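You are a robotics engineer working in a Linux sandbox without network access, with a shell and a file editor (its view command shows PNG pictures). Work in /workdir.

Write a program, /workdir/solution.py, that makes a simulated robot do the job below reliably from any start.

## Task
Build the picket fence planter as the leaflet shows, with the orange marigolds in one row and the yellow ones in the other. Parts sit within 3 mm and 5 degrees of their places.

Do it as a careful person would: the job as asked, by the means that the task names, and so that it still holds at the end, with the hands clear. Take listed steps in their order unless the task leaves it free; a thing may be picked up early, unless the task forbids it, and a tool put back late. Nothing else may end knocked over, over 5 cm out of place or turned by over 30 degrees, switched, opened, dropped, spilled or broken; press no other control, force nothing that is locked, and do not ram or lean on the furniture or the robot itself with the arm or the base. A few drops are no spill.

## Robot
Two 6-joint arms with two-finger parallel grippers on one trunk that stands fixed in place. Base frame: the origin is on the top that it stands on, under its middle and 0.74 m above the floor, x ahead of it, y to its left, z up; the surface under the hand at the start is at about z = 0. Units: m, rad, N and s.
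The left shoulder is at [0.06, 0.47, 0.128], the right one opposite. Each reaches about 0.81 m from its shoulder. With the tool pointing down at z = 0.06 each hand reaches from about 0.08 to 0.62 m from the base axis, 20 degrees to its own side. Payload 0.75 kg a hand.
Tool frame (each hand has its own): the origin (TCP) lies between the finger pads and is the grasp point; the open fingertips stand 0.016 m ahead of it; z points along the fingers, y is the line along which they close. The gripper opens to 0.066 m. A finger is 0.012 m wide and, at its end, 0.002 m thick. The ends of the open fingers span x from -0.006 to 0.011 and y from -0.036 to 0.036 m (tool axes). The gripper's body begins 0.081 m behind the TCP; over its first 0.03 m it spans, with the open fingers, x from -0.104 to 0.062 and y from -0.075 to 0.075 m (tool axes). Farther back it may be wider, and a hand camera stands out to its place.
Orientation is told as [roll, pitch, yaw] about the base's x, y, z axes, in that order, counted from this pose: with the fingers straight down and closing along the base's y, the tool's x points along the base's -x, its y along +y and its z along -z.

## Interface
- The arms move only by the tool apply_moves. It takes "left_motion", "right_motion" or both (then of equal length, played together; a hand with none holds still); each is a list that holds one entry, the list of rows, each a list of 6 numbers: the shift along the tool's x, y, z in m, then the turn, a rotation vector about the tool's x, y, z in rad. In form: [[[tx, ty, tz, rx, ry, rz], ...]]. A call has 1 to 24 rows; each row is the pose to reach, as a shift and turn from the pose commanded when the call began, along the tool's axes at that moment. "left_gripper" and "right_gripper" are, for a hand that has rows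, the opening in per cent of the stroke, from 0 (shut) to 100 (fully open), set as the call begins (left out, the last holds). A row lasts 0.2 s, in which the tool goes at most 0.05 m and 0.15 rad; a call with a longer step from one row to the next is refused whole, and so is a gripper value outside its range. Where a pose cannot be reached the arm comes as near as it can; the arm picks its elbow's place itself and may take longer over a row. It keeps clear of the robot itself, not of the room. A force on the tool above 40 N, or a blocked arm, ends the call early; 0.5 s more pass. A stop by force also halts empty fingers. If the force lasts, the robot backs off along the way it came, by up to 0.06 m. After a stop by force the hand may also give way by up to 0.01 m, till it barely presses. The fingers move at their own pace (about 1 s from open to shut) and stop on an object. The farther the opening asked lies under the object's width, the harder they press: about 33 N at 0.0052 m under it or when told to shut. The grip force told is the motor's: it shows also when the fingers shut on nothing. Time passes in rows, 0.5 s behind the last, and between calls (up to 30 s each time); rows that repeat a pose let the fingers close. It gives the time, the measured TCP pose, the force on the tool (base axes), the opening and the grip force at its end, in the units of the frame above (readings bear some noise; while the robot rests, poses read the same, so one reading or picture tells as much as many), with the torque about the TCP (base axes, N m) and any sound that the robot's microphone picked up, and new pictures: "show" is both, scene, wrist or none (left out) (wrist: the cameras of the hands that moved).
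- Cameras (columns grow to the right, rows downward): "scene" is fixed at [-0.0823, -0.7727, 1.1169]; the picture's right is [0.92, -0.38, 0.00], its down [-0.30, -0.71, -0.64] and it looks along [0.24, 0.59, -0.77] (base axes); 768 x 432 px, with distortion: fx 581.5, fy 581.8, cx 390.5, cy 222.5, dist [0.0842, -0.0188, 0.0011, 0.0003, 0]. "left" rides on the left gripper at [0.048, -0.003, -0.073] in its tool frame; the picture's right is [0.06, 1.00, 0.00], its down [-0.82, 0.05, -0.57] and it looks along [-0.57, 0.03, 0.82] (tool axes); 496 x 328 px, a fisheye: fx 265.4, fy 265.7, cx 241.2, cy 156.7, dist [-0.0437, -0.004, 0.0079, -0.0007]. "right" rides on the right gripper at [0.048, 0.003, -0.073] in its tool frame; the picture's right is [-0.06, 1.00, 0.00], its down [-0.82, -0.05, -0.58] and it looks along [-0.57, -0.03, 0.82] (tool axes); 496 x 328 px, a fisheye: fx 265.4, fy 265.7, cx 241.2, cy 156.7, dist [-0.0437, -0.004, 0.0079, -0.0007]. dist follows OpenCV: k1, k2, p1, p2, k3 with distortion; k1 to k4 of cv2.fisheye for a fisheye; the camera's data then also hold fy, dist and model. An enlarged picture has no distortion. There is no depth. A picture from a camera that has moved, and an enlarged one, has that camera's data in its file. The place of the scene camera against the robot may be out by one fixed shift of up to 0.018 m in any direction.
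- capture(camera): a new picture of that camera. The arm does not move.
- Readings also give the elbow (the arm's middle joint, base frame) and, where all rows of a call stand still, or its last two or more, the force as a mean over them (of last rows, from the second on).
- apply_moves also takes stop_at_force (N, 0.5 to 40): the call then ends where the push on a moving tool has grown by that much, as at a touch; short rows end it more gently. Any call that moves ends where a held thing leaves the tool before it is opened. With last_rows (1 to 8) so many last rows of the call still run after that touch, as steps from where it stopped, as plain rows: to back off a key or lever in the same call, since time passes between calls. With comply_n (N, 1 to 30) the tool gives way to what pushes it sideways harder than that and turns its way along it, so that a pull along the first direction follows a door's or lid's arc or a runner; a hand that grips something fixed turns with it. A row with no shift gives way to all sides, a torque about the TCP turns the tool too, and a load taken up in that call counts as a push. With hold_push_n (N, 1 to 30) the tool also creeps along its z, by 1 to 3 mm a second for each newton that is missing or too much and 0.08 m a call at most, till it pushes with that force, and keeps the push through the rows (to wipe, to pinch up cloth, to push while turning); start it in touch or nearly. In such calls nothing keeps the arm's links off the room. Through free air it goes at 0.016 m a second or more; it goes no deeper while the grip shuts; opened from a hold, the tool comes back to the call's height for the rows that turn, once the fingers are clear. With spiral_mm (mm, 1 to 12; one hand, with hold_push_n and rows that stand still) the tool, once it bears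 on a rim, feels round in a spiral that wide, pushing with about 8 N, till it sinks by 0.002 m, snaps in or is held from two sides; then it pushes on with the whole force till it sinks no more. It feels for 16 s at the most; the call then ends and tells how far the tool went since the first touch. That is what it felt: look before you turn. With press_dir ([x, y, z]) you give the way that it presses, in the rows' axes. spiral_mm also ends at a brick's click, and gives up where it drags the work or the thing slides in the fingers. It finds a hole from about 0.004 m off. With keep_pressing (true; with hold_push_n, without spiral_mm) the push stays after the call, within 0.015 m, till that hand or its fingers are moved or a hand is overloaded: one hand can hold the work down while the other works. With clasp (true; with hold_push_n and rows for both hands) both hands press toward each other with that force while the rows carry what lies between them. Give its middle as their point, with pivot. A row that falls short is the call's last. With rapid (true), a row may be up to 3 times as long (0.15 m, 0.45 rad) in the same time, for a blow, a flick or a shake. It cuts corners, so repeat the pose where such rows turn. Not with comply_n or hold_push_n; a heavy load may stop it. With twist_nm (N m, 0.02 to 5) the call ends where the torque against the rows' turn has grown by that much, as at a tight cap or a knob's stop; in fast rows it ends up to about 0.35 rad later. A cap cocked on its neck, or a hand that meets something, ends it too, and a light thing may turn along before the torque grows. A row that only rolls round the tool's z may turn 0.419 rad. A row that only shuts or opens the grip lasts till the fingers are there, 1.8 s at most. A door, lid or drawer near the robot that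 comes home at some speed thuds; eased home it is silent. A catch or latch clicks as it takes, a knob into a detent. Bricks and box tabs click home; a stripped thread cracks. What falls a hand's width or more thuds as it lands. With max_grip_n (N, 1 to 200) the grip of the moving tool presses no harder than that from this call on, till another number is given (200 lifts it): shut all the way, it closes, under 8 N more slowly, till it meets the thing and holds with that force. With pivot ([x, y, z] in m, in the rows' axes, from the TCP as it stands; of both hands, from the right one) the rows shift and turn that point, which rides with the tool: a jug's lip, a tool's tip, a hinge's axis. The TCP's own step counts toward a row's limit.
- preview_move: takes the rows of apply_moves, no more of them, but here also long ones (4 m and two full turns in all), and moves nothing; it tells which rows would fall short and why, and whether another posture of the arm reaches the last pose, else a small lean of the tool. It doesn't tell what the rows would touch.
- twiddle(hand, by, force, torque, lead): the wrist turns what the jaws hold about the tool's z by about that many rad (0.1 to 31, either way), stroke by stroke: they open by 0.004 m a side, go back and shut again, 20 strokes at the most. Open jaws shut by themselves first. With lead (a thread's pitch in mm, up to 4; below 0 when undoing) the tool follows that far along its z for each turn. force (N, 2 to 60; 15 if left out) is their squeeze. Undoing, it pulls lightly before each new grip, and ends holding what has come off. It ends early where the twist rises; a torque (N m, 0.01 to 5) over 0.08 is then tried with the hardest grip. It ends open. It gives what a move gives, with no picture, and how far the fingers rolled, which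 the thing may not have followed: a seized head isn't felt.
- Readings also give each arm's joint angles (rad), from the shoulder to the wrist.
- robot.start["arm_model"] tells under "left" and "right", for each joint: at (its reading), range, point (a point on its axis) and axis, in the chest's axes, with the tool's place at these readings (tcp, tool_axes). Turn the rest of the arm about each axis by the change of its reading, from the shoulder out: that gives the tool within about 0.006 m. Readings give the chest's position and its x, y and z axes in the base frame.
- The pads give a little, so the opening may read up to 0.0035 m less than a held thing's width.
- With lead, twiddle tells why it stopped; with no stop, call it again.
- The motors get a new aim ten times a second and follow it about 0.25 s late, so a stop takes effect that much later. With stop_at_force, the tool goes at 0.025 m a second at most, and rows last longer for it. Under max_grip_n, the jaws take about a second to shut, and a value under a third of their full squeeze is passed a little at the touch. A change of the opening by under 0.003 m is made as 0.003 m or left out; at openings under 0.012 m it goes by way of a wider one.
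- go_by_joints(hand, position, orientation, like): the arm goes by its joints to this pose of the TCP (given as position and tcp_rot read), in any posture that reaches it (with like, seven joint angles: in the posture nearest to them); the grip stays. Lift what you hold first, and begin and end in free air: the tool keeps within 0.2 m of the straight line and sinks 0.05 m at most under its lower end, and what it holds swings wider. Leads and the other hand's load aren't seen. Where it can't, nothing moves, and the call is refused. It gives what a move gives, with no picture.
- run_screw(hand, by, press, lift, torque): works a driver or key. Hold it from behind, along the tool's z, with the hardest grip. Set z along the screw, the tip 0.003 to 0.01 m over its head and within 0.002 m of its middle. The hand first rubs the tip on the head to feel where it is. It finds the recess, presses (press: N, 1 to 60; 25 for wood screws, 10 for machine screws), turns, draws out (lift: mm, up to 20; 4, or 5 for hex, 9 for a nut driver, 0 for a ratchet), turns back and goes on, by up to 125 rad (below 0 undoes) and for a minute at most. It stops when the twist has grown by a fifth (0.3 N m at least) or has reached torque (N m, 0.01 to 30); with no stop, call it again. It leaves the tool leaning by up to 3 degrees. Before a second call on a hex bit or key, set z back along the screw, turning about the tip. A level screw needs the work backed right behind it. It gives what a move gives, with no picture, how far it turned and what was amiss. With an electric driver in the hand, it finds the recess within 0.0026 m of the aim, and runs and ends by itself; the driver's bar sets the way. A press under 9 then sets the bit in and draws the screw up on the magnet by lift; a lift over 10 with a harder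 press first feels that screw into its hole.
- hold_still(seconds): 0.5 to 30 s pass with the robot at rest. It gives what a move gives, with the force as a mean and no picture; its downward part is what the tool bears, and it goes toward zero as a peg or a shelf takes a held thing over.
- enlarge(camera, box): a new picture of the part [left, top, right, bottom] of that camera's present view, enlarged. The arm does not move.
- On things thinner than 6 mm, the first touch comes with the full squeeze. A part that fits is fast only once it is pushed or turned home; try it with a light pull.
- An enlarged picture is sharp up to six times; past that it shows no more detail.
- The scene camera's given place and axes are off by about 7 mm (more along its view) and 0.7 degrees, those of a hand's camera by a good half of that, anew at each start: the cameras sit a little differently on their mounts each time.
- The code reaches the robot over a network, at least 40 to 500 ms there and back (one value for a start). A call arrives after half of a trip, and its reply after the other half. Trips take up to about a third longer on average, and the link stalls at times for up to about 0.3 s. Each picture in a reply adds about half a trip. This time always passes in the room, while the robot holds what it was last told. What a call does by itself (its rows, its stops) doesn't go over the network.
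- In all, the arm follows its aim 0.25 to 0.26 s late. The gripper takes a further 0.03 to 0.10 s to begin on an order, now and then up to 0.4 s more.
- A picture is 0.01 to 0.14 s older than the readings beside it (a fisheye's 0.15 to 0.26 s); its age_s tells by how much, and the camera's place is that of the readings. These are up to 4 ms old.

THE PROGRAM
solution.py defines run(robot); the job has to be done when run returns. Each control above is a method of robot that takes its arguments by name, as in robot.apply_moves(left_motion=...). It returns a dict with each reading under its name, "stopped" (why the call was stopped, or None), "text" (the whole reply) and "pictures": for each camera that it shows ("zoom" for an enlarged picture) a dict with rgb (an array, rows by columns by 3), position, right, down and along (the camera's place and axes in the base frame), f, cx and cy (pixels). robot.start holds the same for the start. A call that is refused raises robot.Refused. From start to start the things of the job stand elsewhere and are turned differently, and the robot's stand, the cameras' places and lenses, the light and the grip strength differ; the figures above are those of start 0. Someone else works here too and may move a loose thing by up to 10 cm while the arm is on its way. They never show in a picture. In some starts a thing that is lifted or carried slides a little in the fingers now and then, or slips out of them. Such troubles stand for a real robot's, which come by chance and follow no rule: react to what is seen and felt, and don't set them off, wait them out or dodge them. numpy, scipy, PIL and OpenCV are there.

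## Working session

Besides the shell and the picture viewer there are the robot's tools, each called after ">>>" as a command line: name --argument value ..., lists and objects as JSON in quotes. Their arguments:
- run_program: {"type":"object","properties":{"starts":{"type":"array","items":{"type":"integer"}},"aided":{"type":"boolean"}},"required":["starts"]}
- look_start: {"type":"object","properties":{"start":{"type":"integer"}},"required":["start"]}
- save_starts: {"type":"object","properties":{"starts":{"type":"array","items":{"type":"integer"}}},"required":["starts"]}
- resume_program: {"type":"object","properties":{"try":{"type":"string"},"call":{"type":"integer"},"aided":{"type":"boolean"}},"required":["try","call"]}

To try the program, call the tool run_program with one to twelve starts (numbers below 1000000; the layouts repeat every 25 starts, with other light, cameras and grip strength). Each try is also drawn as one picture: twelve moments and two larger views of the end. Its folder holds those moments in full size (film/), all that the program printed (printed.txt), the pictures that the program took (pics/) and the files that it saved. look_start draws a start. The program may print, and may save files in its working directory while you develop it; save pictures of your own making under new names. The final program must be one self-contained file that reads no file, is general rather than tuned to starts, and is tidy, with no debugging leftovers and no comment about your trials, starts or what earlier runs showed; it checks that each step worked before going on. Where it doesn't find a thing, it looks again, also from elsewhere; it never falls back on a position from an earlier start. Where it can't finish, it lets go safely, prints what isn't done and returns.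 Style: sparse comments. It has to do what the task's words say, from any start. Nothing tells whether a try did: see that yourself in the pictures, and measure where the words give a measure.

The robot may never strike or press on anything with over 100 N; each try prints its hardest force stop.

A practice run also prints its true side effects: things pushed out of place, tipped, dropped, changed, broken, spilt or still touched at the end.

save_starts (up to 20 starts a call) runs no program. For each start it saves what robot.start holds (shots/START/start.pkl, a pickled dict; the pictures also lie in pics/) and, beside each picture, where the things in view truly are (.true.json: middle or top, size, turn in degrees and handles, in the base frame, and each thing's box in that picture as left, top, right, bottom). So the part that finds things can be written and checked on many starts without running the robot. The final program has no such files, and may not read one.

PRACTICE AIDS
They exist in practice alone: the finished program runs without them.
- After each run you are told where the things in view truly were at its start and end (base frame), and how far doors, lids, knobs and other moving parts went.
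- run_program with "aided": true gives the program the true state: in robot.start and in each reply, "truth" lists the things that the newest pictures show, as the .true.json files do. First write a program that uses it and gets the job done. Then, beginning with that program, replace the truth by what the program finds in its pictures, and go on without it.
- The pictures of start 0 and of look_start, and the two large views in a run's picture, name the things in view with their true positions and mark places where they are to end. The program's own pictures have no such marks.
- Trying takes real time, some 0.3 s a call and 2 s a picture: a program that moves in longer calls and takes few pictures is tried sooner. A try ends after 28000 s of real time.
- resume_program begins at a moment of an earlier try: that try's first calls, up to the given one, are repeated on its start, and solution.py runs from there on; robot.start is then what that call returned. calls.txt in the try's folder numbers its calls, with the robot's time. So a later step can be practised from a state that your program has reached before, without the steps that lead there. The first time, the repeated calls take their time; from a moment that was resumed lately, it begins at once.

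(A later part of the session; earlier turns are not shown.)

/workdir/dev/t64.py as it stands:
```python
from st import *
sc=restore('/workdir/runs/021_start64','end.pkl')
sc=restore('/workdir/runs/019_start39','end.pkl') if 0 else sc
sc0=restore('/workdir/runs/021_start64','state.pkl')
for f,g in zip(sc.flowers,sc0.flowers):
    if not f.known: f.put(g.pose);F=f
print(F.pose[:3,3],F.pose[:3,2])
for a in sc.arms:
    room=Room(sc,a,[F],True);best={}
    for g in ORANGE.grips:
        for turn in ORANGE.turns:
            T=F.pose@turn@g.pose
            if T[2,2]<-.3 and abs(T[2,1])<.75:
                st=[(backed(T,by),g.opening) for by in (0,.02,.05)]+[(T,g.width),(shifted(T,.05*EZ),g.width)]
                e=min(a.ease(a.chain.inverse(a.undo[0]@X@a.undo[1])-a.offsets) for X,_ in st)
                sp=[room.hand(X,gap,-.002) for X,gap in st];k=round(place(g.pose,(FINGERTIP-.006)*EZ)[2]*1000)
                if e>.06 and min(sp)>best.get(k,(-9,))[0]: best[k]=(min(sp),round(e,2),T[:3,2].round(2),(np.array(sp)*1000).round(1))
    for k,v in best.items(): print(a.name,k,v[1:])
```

```bash
cd /workdir/dev && cat ed.py st.py && python t64.py
```

```text
def sub(f,a,b,n=1):
    f='/workdir/'+f;s=open(f).read();assert a in s,(f,a);open(f,'w').write(s.replace(a,b) if n==0 else s.replace(a,b,n))
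def between(f,a,b,new):
    f='/workdir/'+f;s=open(f).read();i=s.index(a);j=s.index(b,i) if b else len(s);open(f,'w').write(s[:i]+new+s[j:])
A,B,C,D,E,F,G,H,K='src/a_geom.py src/b_vision.py src/c_parts.py src/d_arm.py src/e_scene.py src/f_motion.py src/g_plan.py src/h_job.py dev/hooks.py'.split()
from lib import *
from lay import truth
from sv1 import Fake
def restore(d,name='state.pkl',R=None):
    sc=Scene(R or Fake(d));S=pickle.load(open(d+'/'+name,'rb'))
    for a,(e,eye) in zip(sc.arms,S['arms']): a.eye=eye;a.calibrate(e)
    for t,T in zip(sc.things,S['things']):
        if T is not None: t.put(T,t.parent if isinstance(t.parent,Thing) and t.parent.known else None)
        else: t.parent=None
    for a,(q,gap,load,grip) in zip(sc.arms,S.get('q',[])):
        a.q,a.gap=q,gap
        if load is not None: a.load=sc.things[load];a.grip=Grip(*grip);a.load.put(a.load.pose,a)
    return sc
def check(sc,T):
    o=[];P=[];Q=[]
    for t in sc.things:
        key={'base':'planter base','long panel':'long fence panel','short panel':'short fence panel','carton':'stock carton'}.get(t.kind.name,t.kind.name)
        c=(t.kind.hull.low+t.kind.hull.high)/2
        C=[u for u in T if u['name']==key or ('mari' in key and 'mari' in u['name'] and abs(u['size'][2]-2*c[2])<.01)]
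        if not t.known: print(key,'NONE',end='; ');continue
        if C: p=place(t.pose,c);P.append(p);Q.append(min((u['centre'] for u in C),key=lambda u:norm(p-u)));o.append(key[:2])
    P,Q=np.array(P),np.array(Q)
    f=least_squares(lambda x:(place(flat(*x),P)-Q).ravel(),np.zeros(3),loss='soft_l1',f_scale=.001)
    return ' '.join('%s%.0f'%(k,e*1000) for k,e in zip(o,norm(f.fun.reshape(-1,3),axis=1)))
if __name__=='__main__':
    for d in sorted(glob.glob('/workdir/runs/%s_start*'%sys.argv[1])):
        s=int(d.split('start')[1]);print(s,end=' ')
        if os.path.exists(d+'/state.pkl'): print(check(restore(d),truth(s%25)))
        else: print('no state')
[ 0.4451 -0.195  -0.0009] [-0.9663  0.2165  0.1394]
left 94 (np.float64(0.24), array([ 0.09, -0.7 , -0.71]), array([-20.1, -15.7,  -7.1, -20.1,  -0.8]))
left 88 (np.float64(0.2), array([ 0.37, -0.5 , -0.78]), array([-4.1, -6.9, -7.2, -4.1, -2.3]))
left 81 (np.float64(0.14), array([ 0.37, -0.5 , -0.78]), array([-7.2, -7.7, -7.8, -7.2, -3.3]))
left 71 (np.float64(0.07), array([ 0.37, -0.5 , -0.78]), array([ -0. ,  -0.7,  -7.2, -10.8,  -3.3]))
left 57 (np.float64(0.12), array([ 0.09, -0.7 , -0.71]), array([ -2. , -21.8,  -4.6, -22.2,  -2.1]))
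left 29 (np.float64(0.07), array([ 0.35, -0.67, -0.65]), array([ -6.5, -21.1, -16.9,  -1.9,  -1.9]))
left 15 (np.float64(0.08), array([ 0.35, -0.67, -0.65]), array([ -8.5, -22.9, -22.6,  -5.3,  -5.3]))
left 126 (np.float64(0.3), array([ 0.66, -0.44, -0.61]), array([-1.4,  4.4, 17.6, -2.1, 16. ]))
right 94 (np.float64(0.51), array([-0.3 , -0.2 , -0.93]), array([-3.1, -0.9, -6.5, -0.5,  0.9]))
right 88 (np.float64(0.5), array([-0.3 , -0.2 , -0.93]), array([-6.2,  0.2, -6.6, -1.5,  4.2]))
right 81 (np.float64(0.49), array([-0.3 , -0.2 , -0.93]), array([-7.1,  0.2, -4.3, -3. ,  4.8]))
right 71 (np.float64(0.66), array([-0.07, -0.25, -0.97]), array([-0.7,  0.5, -0.8, -1.7, -2.9]))
right 57 (np.float64(0.22), array([-0.51, -0.14, -0.85]), array([-0.6, -0.6,  6. , -2.6,  9.2]))
right 43 (np.float64(0.49), array([-0.46,  0.1 , -0.88]), array([-0.5,  8.5, 22.2, -0.5,  9.4]))
right 29 (np.float64(0.68), array([-0.02,  0.  , -1.  ]), array([-0.9,  4.9, 14.2, -0.9, 14.3]))
right 15 (np.float64(0.66), array([-0.02,  0.  , -1.  ]), array([-2.9, 12.6, 22. , -2.9, 22.7]))
right 126 (np.float64(0.69), array([ 0.66, -0.44, -0.61]), array([-1.4,  4.4, 17.6, -2.1, 16. ]))
```

```bash
cd /workdir && cat src/a_geom.py src/b_vision.py
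```

```text
"""Builds the picket fence planter with two arms, guided by the hand cameras."""
import itertools
from collections import namedtuple
from functools import cache, cached_property

import cv2
import numpy as np
from scipy import ndimage
from scipy.optimize import least_squares
from scipy.spatial import ConvexHull
from scipy.spatial.transform import Rotation

PI = np.pi
MM = 0.001
DEG = PI / 180
EX, EY, EZ = np.eye(3)
DOWN = np.diag([-1.0, 1.0, -1.0])
PIXEL_ORIGIN = 0.5
norm = np.linalg.norm
Fit = namedtuple("Fit", "pose info share count")
Sight = namedtuple("Sight", "view camera blockers")
rng = np.random.default_rng(0)


# ---------------------------------------------------------------- geometry

def vec(*values):
    return np.array(values, float)


def unit(v):
    return v / (norm(v, axis=-1, keepdims=True) + 1e-12)


def cross(a, b):
    return a[..., [1, 2, 0]] * b[..., [2, 0, 1]] - a[..., [2, 0, 1]] * b[..., [1, 2, 0]]


def wrap(angle, period=2 * PI):
    return (angle + period / 2) % period - period / 2


def rot(v):
    return cv2.Rodrigues(np.array(v, float))[0]


def rotvec(R):
    return Rotation.from_matrix(R).as_rotvec()


def pose(p=(0, 0, 0), R=None):
    T = np.eye(4)
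    T[:3, 3] = p
    if R is not None:
        T[:3, :3] = R
    return T


def flat(x, y, yaw, z=0.0):
    return pose((x, y, z), rot(EZ * yaw))


def yaw_of(T):
    return np.arctan2(T[1, 0], T[0, 0])


def heading(yaw):
    return vec(np.cos(yaw), np.sin(yaw), 0)


def circle(count):
    return np.array([heading(2 * PI * k / count) for k in range(count)])


def inv(T):
    return pose(-T[:3, :3].T @ T[:3, 3], T[:3, :3].T)


def place(T, points):
    return np.asarray(points) @ T[:3, :3].T + T[:3, 3]


def twist(x):
    return pose(x[:3], rot(x[3:6]))


def untwist(T):
    return np.r_[T[:3, 3], rotvec(T[:3, :3])]


def adjoint(T):
    """Takes a small motion told in the axes of T to the axes that T is told in."""
    A = np.kron(np.eye(2), T[:3, :3])
    A[:3, 3:] = cross(T[:3, 3], T[:3, :3].T).T
    return A


def shifted(T, by):
    return pose(T[:3, 3] + by, T[:3, :3])


def blend(A, B, s):
    return A @ twist(untwist(inv(A) @ B) * s)


def swing(a, b):
    """The least rotation that takes direction a to direction b."""
    axis = cross(a, b)
    return rot(unit(axis) * np.arctan2(norm(axis), a @ b))


def frame(z, x):
    z = unit(z)
    y = unit(cross(z, x))
    return np.column_stack([cross(y, z), y, z])


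class Chain:
    """Waist, shoulder, elbow and a spherical wrist."""
    JOINTS = [0, 1, 3, 4, 5, 6]

    def __init__(self, model, chest):
        points = np.array(model["point"]) + chest
        mirror = model["axis"][0][2]
        self.limits = np.array(model["range"])[self.JOINTS]
        self.shoulder = points[1]
        upper = points[3] - points[1]
        self.upper = norm(upper)
        self.fore = norm(points[5] - points[3])
        self.hand = norm(np.array(model["tcp"]) + chest - points[5])
        self.crook = np.arctan2(upper @ heading(mirror * model["at"][0]), upper[2]) - model["at"][1]

    def links(self, q):
        out = heading(q[0])
        a, b = q[1] + self.crook, q[1] + q[2]
        elbow = self.shoulder + self.upper * (out * np.sin(a) + EZ * np.cos(a))
        wrist = elbow + self.fore * (out * np.sin(b) + EZ * np.cos(b))
        R = rot(EZ * q[0]) @ rot(EY * b) @ rot(EZ * q[3]) @ rot(EY * q[4]) @ rot(EZ * q[5])
        return elbow, wrist, pose(wrist + self.hand * R[:, 2], R)

    def overhang(self, q):
        return self.upper * np.sin(q[1] + self.crook) + self.fore * np.sin(q[1] + q[2])

    def forward(self, q):
        return self.links(q)[2]

    def jacobian(self, q):
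        elbow, wrist, T = self.links(q)
        side, fore = heading(q[0] + PI / 2), unit(wrist - elbow)
        axes = np.array([EZ, side, side, fore, rot(fore * q[3]) @ side, T[:3, 2]])
        levers = T[:3, 3] - np.array([self.shoulder, self.shoulder, elbow, wrist, wrist, wrist])
        return np.vstack([cross(axes, levers).T, axes.T])

    def inverse(self, T):
        """Joint angles with the wrist bent forward; out of reach, the arm is straight."""
        w = T[:3, 3] - self.hand * T[:3, 2] - self.shoulder
        cosine = np.clip((w @ w - self.upper ** 2 - self.fore ** 2) / (2 * self.upper * self.fore), -1, 1)
        bend = np.arccos(cosine)
        a = np.arctan2(np.hypot(w[0], w[1]), w[2])
        a -= np.arctan2(self.fore * np.sin(bend), self.upper + self.fore * cosine)
        waist = np.arctan2(w[1], w[0])
        M = (rot(EZ * waist) @ rot(EY * (a + bend))).T @ T[:3, :3]
        return vec(waist, a - self.crook, bend + self.crook, np.arctan2(M[1, 2], M[0, 2]),
                   np.arccos(np.clip(M[2, 2], -1, 1)), np.arctan2(M[2, 1], -M[2, 0]))


# ---------------------------------------------------------------- shapes

class Shape:
    """A union of convex solids, given by their corners in millimetres."""

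    def __init__(self, solids, holes=()):
        self.solids = [np.array(s, float) * MM for s in solids]
        self.holes, self.gripped = holes, self
        self.corners = np.vstack(self.solids)
        self.low, self.high = self.corners.min(axis=0), self.corners.max(axis=0)
        self.feet = self.corners[self.corners[:, 2] < self.low[2] + MM]
        self.middle = (self.low + self.high) / 2
        self.faces = []
        for corners in self.solids:
            planes = ConvexHull(corners).equations
            self.faces.append(planes[np.unique(np.round(planes, 5) + 0.0, axis=0, return_index=True)[1]])
        most = max(map(len, self.faces))
        self.planes = np.array([np.vstack([f] + [f[:1]] * (most - len(f))) for f in self.faces])

    def segments(self):
        for corners, planes in zip(self.solids, self.faces):
            on = np.abs(corners @ planes[:, :3].T + planes[:, 3]) < 1e-7
            for i, j in itertools.combinations(range(len(corners)), 2):
                if (on[i] & on[j]).sum() >= 2:
                    yield corners[i], corners[j]

    @cache
    def skin(self, step):
        points = [self.corners]
        for corners in self.solids:
            for triangle in corners[ConvexHull(corners).simplices]:
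                n = 1 + int(1.5 * np.ptp(triangle, axis=0).max() / step)
                points.append(np.array([(i, j, n - i - j) for i in range(n + 1) for j in range(n + 1 - i)]) @ triangle / n)
        points = np.vstack(points)
        return points[np.unique(np.rint(points / step) + 0.0, axis=0, return_index=True)[1]]

    @cached_property
    def edges(self):
        points, along = [], []
        for a, b in self.segments():
            if norm(b - a) > 2.8 * MM:
                n = np.clip(int(norm(b - a) / (4 * MM)), 2, 40)
                points += list(np.linspace(a, b, n + 2)[1:-1])
                along += [unit(b - a)] * n
        points, along = np.array(points), np.array(along)
        u = unit(cross(along, vec(0.31, 0.57, 0.76)))
        buried = sum(self.distance(points + 1e-4 * (u * np.cos(a) + cross(along, u) * np.sin(a))) < 0
                     for a in np.arange(24) * PI / 12)
        real = (buried != 12) & (buried < 23)
        out = circle(14)
        return (np.vstack([points[real]] + [hole + HOLE_RADIUS * out for hole in self.holes]),
                np.vstack([along[real]] + [cross(EZ, out)] * len(self.holes)))

    def outline(self, eye):
        """Points on the edges seen from eye, their directions and how rough they are."""
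        points, along = self.edges
        seen = ~self.hides(eye, points, -2e-5)
        return points[seen], along[seen], np.zeros(seen.sum())

    def likeness(self, view, line, inward, rough):
        return 1.0

    def distance(self, points):
        """A lower bound on the distance to the shape, negative inside."""
        return (self.planes[..., :3] @ points.T + self.planes[..., 3:]).max(axis=1).min(axis=0)

    def hides(self, eye, points, grow):
        at_eye = (self.planes[..., :3] @ eye + self.planes[..., 3] - grow)[..., None].astype(np.float32)
        rate = self.planes[..., :3].astype(np.float32) @ (points - eye).T.astype(np.float32) + 1e-12
        meet = -at_eye / rate
        enter = np.where(rate < 0, meet, 0).max(axis=1)
        leave = np.where(rate > 0, meet, 1).min(axis=1)
        return np.any(np.maximum(enter, 0) < np.minimum(leave, 1), axis=0)


def slab(x, y, z):
    """Corners of a box or rectangle; a lone x or y is a half width."""
    spans = [(-v, v) if np.isscalar(v) else v for v in (x, y)]
    return np.array(list(itertools.product(*spans, np.atleast_1d(z))), float)


def stack(*layers):
    return np.vstack([slab(*layer) for layer in layers])


def mirrored(solids, x=(1, -1), y=(1, -1)):
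    return [s * (i, j, 1) for s in solids for i in x for j in y]


def turned(profile):
    return np.vstack([r * circle(8) + z * EZ for z, r in profile])


# ---------------------------------------------------------------- pictures

COLOURS = {
    "table": lambda red, blue, light: (abs(red) < 0.09) & (abs(blue) < 0.08),
    "green": lambda red, blue, light: (red < 0.0) & (blue < -0.15) & (light > 0.2),
    "wood": lambda red, blue, light: (abs(red - 0.46) < 0.14) & (abs(blue + 0.36) < 0.21) & (light > 0.35),
    "white": lambda red, blue, light: (abs(red - 0.22) < 0.09) & (abs(blue + 0.04) < 0.1) & (light > 0.7),
    "yellow": lambda red, blue, light: (abs(red - 0.42) < 0.2) & (blue < -0.7) & (light > 0.25),
    "orange": lambda red, blue, light: (red > 0.66) & (blue < -0.3) & (light > 0.25),
}


class View:
    """One picture with its lens; points are given in the camera's frame."""

    def __init__(self, picture, cast=(0, 0)):
        rgb = picture["rgb"]
        self.size = vec(rgb.shape[1], rgb.shape[0])
        self.f = picture["f"]
        self.scale = vec(self.f, picture.get("fy", self.f))
        self.centre = vec(picture["cx"], picture["cy"]) - PIXEL_ORIGIN
        self.fisheye = picture.get("model") == "fisheye"
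        self.dist = picture["dist"] if self.fisheye else np.zeros(4)
        axes = np.column_stack([picture["right"], picture["down"], picture["along"]])
        self.told = pose(picture["position"], rot(rotvec(axes)))
        self.smooth = cv2.GaussianBlur(rgb.astype(np.float32), (0, 0), 0.8)
        self.cast, self.masks = cast, {}

    def bend(self, a):
        k, s = self.dist, a * a
        return 1 + s * (k[0] + s * (k[1] + s * (k[2] + s * k[3])))

    def project(self, P):
        off = norm(P[..., :2], axis=-1, keepdims=True) + 1e-12
        depth = np.maximum(P[..., 2:], 1e-4)
        a = np.arctan2(off, depth) if self.fisheye else off / depth
        return P[..., :2] / off * a * self.bend(a) * self.scale + self.centre

    def rays(self, pixels):
        u = (np.asarray(pixels, float) - self.centre) / self.scale
        a = off = norm(u, axis=-1, keepdims=True) + 1e-12
        for _ in range(5):
            a = off / self.bend(a)
        if not self.fisheye:
            a = np.arctan(a)
        return np.concatenate([u / off * np.sin(a), np.cos(a)], axis=-1)

    def inside(self, pixels, margin=3):
        return np.all((pixels >= margin) & (pixels <= self.size - 1 - margin), axis=-1)

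    @cached_property
    def chroma(self):
        """Red and blue against green, and the brightness, all counted from the table's."""
        red, green, blue = cv2.split(np.log(self.smooth + 3))
        red, blue, light = red - green - self.cast[0], blue - green - self.cast[1], self.smooth.max(axis=2)
        table = (np.abs(red) < 0.06) & (np.abs(blue) < 0.06)
        return red, blue, light / (np.median(light[table]) if table.mean() > 0.03 else 100)

    def mask(self, colour):
        if colour not in self.masks:
            self.masks[colour] = COLOURS[colour](*self.chroma).astype(np.float32)
        return self.masks[colour]

    def table_colour(self):
        """The table is less red than the grey fingers, which fill the foot of the picture."""
        hue, level = np.dstack(self.chroma[:2]), self.smooth[..., 1]
        foot = np.arange(len(level))[:, None] > 0.6 * len(level)
        grey = np.median(hue[foot & (level > 8) & (level < np.percentile(level[foot[:, 0]], 40))], axis=0)
        return np.median(hue[~foot & (np.abs(hue - grey - (-0.22, 0.04)).max(axis=2) < 0.12)], axis=0)

    def blobs(self, colour, thinnest):
        mask = cv2.morphologyEx(self.mask(colour).astype(np.uint8), cv2.MORPH_OPEN, np.ones((thinnest, thinnest)))
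        return [c[:, 0] for c in cv2.findContours(mask, cv2.RETR_EXTERNAL, cv2.CHAIN_APPROX_NONE)[0]]


def sample(image, pixels):
    """Values at an (n, m, 2) array of pixel places."""
    return cv2.remap(image, pixels.astype(np.float32), None, cv2.INTER_LINEAR, borderMode=cv2.BORDER_REPLICATE)


def in_sight(sight, points):
    """Which points lie in the picture with no blocker, given as (shape, pose, margin), in front."""
    seen = sight.view.inside(sight.view.project(place(inv(sight.camera), points)), 4)
    for shape, at, grow in sight.blockers:
        if seen.any():
            back = inv(at)
            seen[seen] = ~shape.hides(place(back, sight.camera[:3, 3]), place(back, points[seen]), grow)
    return seen


def edge_frames(sight, shape, T):
    """For each edge point in sight: its pixel, its normal and how it moves with the pose."""
    view, local = sight.view, inv(sight.camera) @ T
    points, along, rough = shape.outline(inv(local)[:3, 3])
    P, D = place(local, points), along @ local[:3, :3].T
    keep = in_sight(sight, place(T, points)) & (norm(cross(unit(P), D), axis=1) > 0.25)
    points, P, D = points[keep], P[keep], D[keep]
    across = unit(cross(P, D))
    pixels = view.project(P)
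    normal = unit(view.project(P + 1e-5 * D) - pixels)[:, ::-1] * (1, -1)
    gain = np.sum((view.project(P + 1e-5 * across) - pixels) * normal, axis=1) / 1e-5
    across = across @ local[:3, :3]
    return pixels, normal, rough[keep], gain[:, None] * np.hstack([across, cross(points, across)])


def edge_peaks(shape, view, pixels, normal, rough, reach):
    """Offsets and strengths of the contrast peaks across each edge point."""
    steps = np.arange(-reach - 2, reach + 3)
    line = pixels[:, None] + steps[None, :, None] * normal[:, None]
    side = (normal[:, ::-1] * (1, -1))[:, None]
    profile = sum(sample(view.smooth, line + k * side) for k in (-1.5, 0, 1.5)) / 3
    level = profile[:, 2:-2].mean(axis=2) + 40
    slope = norm(profile[:, 2:] - profile[:, :-2], axis=2)
    a, b, c = slope[:, :-2], slope[:, 1:-1], slope[:, 2:]
    slant = norm(sample(view.smooth, line + side) - sample(view.smooth, line - side), axis=2)[:, 2:-2]
    offset = steps[2:-2] + np.clip(0.5 * (a - c) / np.minimum(a - 2 * b + c, -1e-6), -0.5, 0.5)
    strength = np.clip(((b - slant) / level - 0.02) / 0.08, 0, 1) * ((b >= a) & (b > c))
    return offset, strength * shape.likeness(view, line[:, 2:-2], normal[:, None], rough[:, None])


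def measure_edges(sights, shape, T, reach):
    frames = [(s.view, *edge_frames(s, shape, T)) for s in sights]
    frames = [f for f in frames if len(f[1])]
    if sum(len(f[1]) for f in frames) < 12:
        return None
    rough, J = np.concatenate([f[3] for f in frames]), np.vstack([f[4] for f in frames])
    gain = norm(J[:, :3], axis=1)
    peaks = [edge_peaks(shape, *f[:4], int(np.clip(np.percentile(gain, 90) * reach, 4, 90))) for f in frames]
    return J, gain, rough, np.vstack([p[0] for p in peaks]), np.vstack([p[1] for p in peaks])


def search_edges(sights, shape, T, spread, reach):
    """A coarse match among random poses around T."""
    measured = measure_edges(sights, shape, T, reach)
    if measured is None:
        return T
    J, gain, _, _, strength = (m[::1 + len(measured[0]) // 400] for m in measured)
    middle, rows = strength.shape[1] // 2 + 1, np.arange(len(J))[:, None]
    tries = rng.normal(size=(3000, 6)) @ spread.T * rng.uniform(0.2, 1.3, (3000, 1))
    for width in np.geomspace(max(reach / 7, 0.5 * MM), 0.5 * MM, 6):
        size = max(1.0, width * np.median(gain))
        tent = -np.abs(np.arange(-int(2 * size), int(2 * size) + 1))[None] / (2 * size + 1)
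        near = np.pad(ndimage.grey_dilation(strength, structure=tent), ((0, 0), (1, 1)))
        score = near[rows, np.clip(np.rint(J @ tries.T).astype(int) + middle, 0, 2 * middle)].sum(axis=0)
        best = tries[np.argsort(-score)[:40]]
        metric = J.T @ J / (len(J) * size ** 2) + 9 * np.linalg.inv(spread @ spread.T)
        steps = rng.normal(size=(1200, 6)) @ np.linalg.cholesky(np.linalg.inv(metric)).T
        tries = np.vstack([best, np.repeat(best, 30, axis=0) + 0.6 * steps])
    return T @ twist(best[0])


def fit_edges(sights, shape, guess, spread, reach=6 * MM, pivot=pose()):
    """Refines a pose; returns it, its information and the share of its edges that were found."""
    spread = adjoint(pivot) * np.repeat(spread, 6 // len(spread))
    stiff = np.linalg.inv(spread @ spread.T)
    T = search_edges(sights, shape, guess, spread, reach) if reach else guess
    for coarse in (1.2 * MM, 0.7 * MM):
        measured = measure_edges(sights, shape, T, 3 * MM)
        if measured is None:
            return Fit(guess, np.zeros((6, 6)), 0.0, 0)
        J, gain, rough, offset, strength = measured
        drift, x, rows = untwist(inv(guess) @ T), np.zeros(6), np.arange(len(J))
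        for fine in np.geomspace(coarse, coarse / 2, 5):
            width = np.maximum((fine + rough) * gain, 0.6 + 0.4 * fine / MM)
            vote = strength * np.exp(-0.5 * ((offset - (J @ x)[:, None]) / width[:, None]) ** 2)
            best = vote.argmax(axis=1)
            found = vote[rows, best]
            weight = found / np.maximum(width, 1.0) ** 2
            info = J.T @ (J * weight[:, None])
            x = np.linalg.solve(info + stiff, J.T @ (weight * offset[rows, best]) - stiff @ drift)
        T = T @ twist(x)
    return Fit(T, info, found.mean(), len(found))
```

```bash
cd /workdir && cat lg.sh; cat dev/hooks.py; grep -n -i "setback\|insert\|check" runs/021_start54/dbg.txt | head -12
```

```text
#!/bin/sh
# lg.sh run start from to [all]
if [ -n "$5" ]; then P='^$'; else P='steer\|  mark'; fi
awk -v a=$3 -v b=$4 '$1>=a && $1<=b' /workdir/runs/$1_start$2/dbg.txt | grep -v "$P" | sed 's/ marigold//; s/  */ /g; s/\[ /[/g; s/cpu 0\.[0-9]//' | cut -c1-170


# ================================================================ development hooks
import pickle, time, traceback, sys
np.set_printoptions(precision=2, suppress=True, linewidth=200)
_LOG = open('dbg.txt', 'w'); _S = dict(t=0, n=0, pic=0, b=None)
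def dbg(*a):
    print('%4.0f c%d' % (_S['t'], _S['n']), *a, file=_LOG, flush=True)
class Rec:
    def __init__(s, robot):
        s.r = robot; s.start = robot.start; s.Refused = robot.Refused; s.f = open('log.pkl', 'wb'); s.put('start', {}, robot.start)
    def put(s, n, k, r):
        r = dict(r); r.pop('text', None); r['pictures'] = {c: {a: b for a, b in p.items() if a != 'rgb'} for c, p in r.get('pictures', {}).items()}
        pickle.dump((n, k, r), s.f); s.f.flush()
    def __getattr__(s, n):
        def f(**k):
            r = getattr(s.r, n)(**k); _S['n'] += 1; _S['t'] = r.get('t', _S['t'])
            snd = [l for l in r.get('text', '').splitlines() if any(w in l.lower() for w in ('sound', 'heard', 'leant', 'out of reach', 'touch', 'slip', 'slid'))]
            if snd or r.get('stopped'): dbg('!!', r.get('stopped'), snd)
            s.put(n, k, r); return r
        return f
def _draw(s, items):
    im = np.ascontiguousarray(s.view.smooth[..., ::-1].astype(np.uint8))
    for k, (sh, T) in enumerate(items):
        for p in edge_frames(s, sh, T)[0]:
            cv2.circle(im, tuple(int(round(c)) for c in p * 16), 8, [(0, 0, 255), (0, 255, 255)][k % 2], -1, cv2.LINE_AA, 4)
    return im
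_NAMES = {k.shape: k.name for k in globals().values() if isinstance(k, Kind)}
_fit = fit_edges
def fit_edges(sights, shape, guess, spread, reach=6 * MM, *kw):
    f = _fit(sights, shape, guess, spread, reach, *kw); who = sys._getframe(1).f_code.co_name; tag = ''
    _S.setdefault('fits', []).append(f)
    if who == 'landmark' and not reach:
        if f.share < .5: tag = _save(sights, shape, f.pose)
        dbg('  mark', _NAMES.get(shape, '?'), 'sh %.2f n %d' % (f.share, f.count), (untwist(inv(_S['g']) @ f.pose) * 1000).round(1), tag)
    if who == 'find_fingers': dbg('  fingers %.2f' % f.share)
    _S['g'] = guess
    return f
def _save(sights, shape, T):
    _S['pic'] += 1; tag = 'fit%03d.jpg' % _S['pic']; ims = [_draw(s, [(shape, T)]) for s in sights]
    cv2.imwrite(tag, np.hstack([np.pad(i, ((0, 496 - min(496, i.shape[0])), (0, 0), (0, 0)))[:496] for i in ims])); return tag
_RF = open('refits.pkl', 'wb'); _vi = View.__init__
def _v(s, *a): _vi(s, *a); s.id = _S['n']
View.__init__ = _v
_refit = Observer.refit
def refit(s, part, sights, *a, **k):
    pickle.dump(dict(n=_S['n'], who=sys._getframe(1).f_code.co_name, kind=part.kind.name, pose=part.pose, a=a, k=k, S=[(x.view.id, x.view.cast, x.camera, [(b.planes, T, g) for b, T, g in x.blockers]) for x in sights]), _RF); _RF.flush()
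    _S['fits'] = []; r = _refit(s, part, sights, *a, **k); F = _S['fits']; b = next(f for f in F if f.pose is _S['g'])
    dbg('  ' + sys._getframe(1).f_code.co_name, part.kind.name, 'OK' if r is not None else 'BAD', 'sh %.2f n %d last %.2f/%d tries %d' % (b.share, b.count, F[-1].share, F[-1].count, len(F) - 1), (untwist(inv(part.pose) @ b.pose) * 1000).round(1), _save(sights, part.kind.shape.gripped if part.parent in s.scene.arms else part.kind.shape, b.pose))
    return r
Observer.refit = refit
def _spy(cls, name, before=None, after=None):
    old = getattr(cls, name)
    def new(*a, **k):
        if before: dbg(name, before(*a, **k))
        t = time.process_time(); r = old(*a, **k)
        if after: dbg(name, '->', after(r, *a), 'cpu %.1f' % (time.process_time() - t))
        return r
    new.__name__ = name; setattr(cls, name, new)
def _g(g): return 'tip%s z%s x%s w%.0f' % ((place(g.pose, FINGERTIP * EZ) * 1000).round(), g.pose[:3, 2].round(2), g.pose[:3, 0].round(1), g.width * 1000)
_spy(Planner, 'pick', after=lambda r, *a: r and '%s %s cost %.2f %s at %s' % (r.arm.name, r.part.kind.name, r.cost, _g(r.grip), (r.part.pose[:3, 3] * 1000).round()))
_spy(Builder, 'insert', before=lambda s, a, p: '%s cost %.2f stop %.0f at %s' % (a.name, p.cost, p.stop * 1000, (p.local[:3, 3] * 1000).round()))
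_spy(Builder, 'hand_over', before=lambda s, a, m: '%s cost %.2f %s' % (a.name, m.cost, _g(m.grip)))
_spy(Observer, 'check', after=lambda r, s, w, p, *a: 'SEATED ' + (p[0][0].kind.name if len(p) == 1 else 'ALL'))
_spy(Builder, 'set_down', after=lambda r, *a: '')
_spy(Observer, 'search', before=lambda s: [t.kind.name for t in s.scene.things if not t.known])
_spy(Arm, 'jaws', after=lambda r, a, *x: '%s gap %.1f' % (a.name, a.gap * 1000))
def _f(r, s, t, *x): return '%s sh %s %s' % (t.kind.name, np.sort([f.share for f in _S.pop('fits', [])[-12:]])[::-1][:3], ((t.pose[:3, 3] * 1000).round(), t.pose[:3, 2]) if t.known else None)
def _c0(f):
    def g(*a): _S['fits'] = []; return f(*a)
    return g
for _n in ('find', 'find_fallen'): setattr(Survey, _n, _c0(getattr(Survey, _n))); _spy(Survey, _n, after=_f)
Survey.find_flowers = _c0(Survey.find_flowers); _spy(Survey, 'find_flowers', after=lambda r, *a: np.array([f.share for f in _S['fits']]))
_steer = Arm.steer
def steer(a, T, *x, **k):
    _steer(a, T, *x, **k); P = place(a.load.local, [(0, 0, 0)]) if a.load else [FINGERTIP * EZ]
    dbg('     steer', sys._getframe(1).f_code.co_name, 'z %.1f' % (place(T, P)[0, 2] * 1000), (a.miss(T, P)[0] * 1000).round(1), (a.trim * 1000).round(), (a.windup[1:3] * 1000).round(), (a.friction[:, 1:3].T.ravel() * 1000).round())
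Arm.steer = steer
_tr = Trouble.__init__
def _ti(s, *a):
    dbg('TROUBLE', *a, [f.name for f in traceback.extract_stack()[-6:-1] if f.name not in ('new', 'steer')]); _tr(s, *a)
    if _S['b']: dump(_S['b'].scene, 'tr%d.pkl' % _S['n'])
Trouble.__init__ = _ti
def dump(sc, name):
    pickle.dump(dict(arms=[(a.errors, a.eye) for a in sc.arms], things=[t.pose if t.known else None for t in sc.things], q=[(a.q, a.gap, a.load and sc.things.index(a.load), a.grip and tuple(a.grip)) for a in sc.arms]), open(name, 'wb'))
_cal = Builder.calibrate
def _c(s):
    _S['b'] = s; _cal(s); dump(s.scene, 'state.pkl')
    dbg('trust', np.sort(s.scene.adjust())[:12], len(s.scene.marks))
    for a in s.scene.arms: dbg(a.name, (a.errors * 1000).round(1))
    if MODE == 'survey': raise KeyboardInterrupt
Builder.calibrate = _c
_run = run
def run(robot):
    try: _run(Rec(robot))
    except KeyboardInterrupt: pass
    except Exception: dbg(traceback.format_exc()); print(traceback.format_exc()[-600:])
    if _S['b']: dump(_S['b'].scene, 'end.pkl')
    dbg('cpu', time.process_time())
53: 186 c101 insert right cost 0.00 stop -1 at [ 0.  0. 12.]
73: 217 c123      steer insert z 13.0 [-1.6 -0.9 -0.8] [ -3. -20. -11.   3.  -7.  -2.] [52. 25.] [18. 10. 10.  6.]
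74: 218 c124      steer insert z 11.0 [2.3 2.9 6. ] [ -3. -12.  -5.   3. -11.  -0.] [-1. -9.] [18. 10. 10.  6.]
75: 219 c125      steer insert z 11.0 [2.7 3.4 5.8] [ -3. -22.  -9.   1. -13.   0.] [36. 26.] [18. 10. 10.  6.]
76: 220 c126      steer insert z 7.0 [2.9 3.4 9.8] [ -3. -31.  -8.  -1. -20.  -1.] [41. 20.] [18. 10. 10.  6.]
77: 221 c127      steer insert z 1.0 [ 5.3  4.9 15.7] [ -3. -45. -13.  -2. -23.  -1.] [67. 28.] [18. 10. 10.  6.]
78: 222 c128      steer insert z -7.0 [ 9.   6.5 23.5] [ -2. -43. -15.  -1. -23.   0.] [49. 23.] [18. 10. 10.  6.]
87: 240 c140   check stem block BAD sh 0.28 n 475 last 0.18/256 tries 8 [ -1.   -0.7  15.  -33.8  13.8  -8.8] fit005.jpg
89: 245 c142   check stem block BAD sh 0.20 n 739 last 0.10/264 tries 8 [ -1.   -0.7  15.  -34.4  15.1  -7.6] fit006.jpg
91: 250 c144   check stem block BAD sh 0.17 n 997 last 0.12/255 tries 8 [  0.1  -0.9  15.  -36.3  13.2 -10.7] fit007.jpg
92: 250 c144 TROUBLE the stem block does not sit in its place ['deliver', 'insert', 'check']
118: 323 c181 insert right cost 0.00 stop -1 at [ 0.  0. 12.]
```

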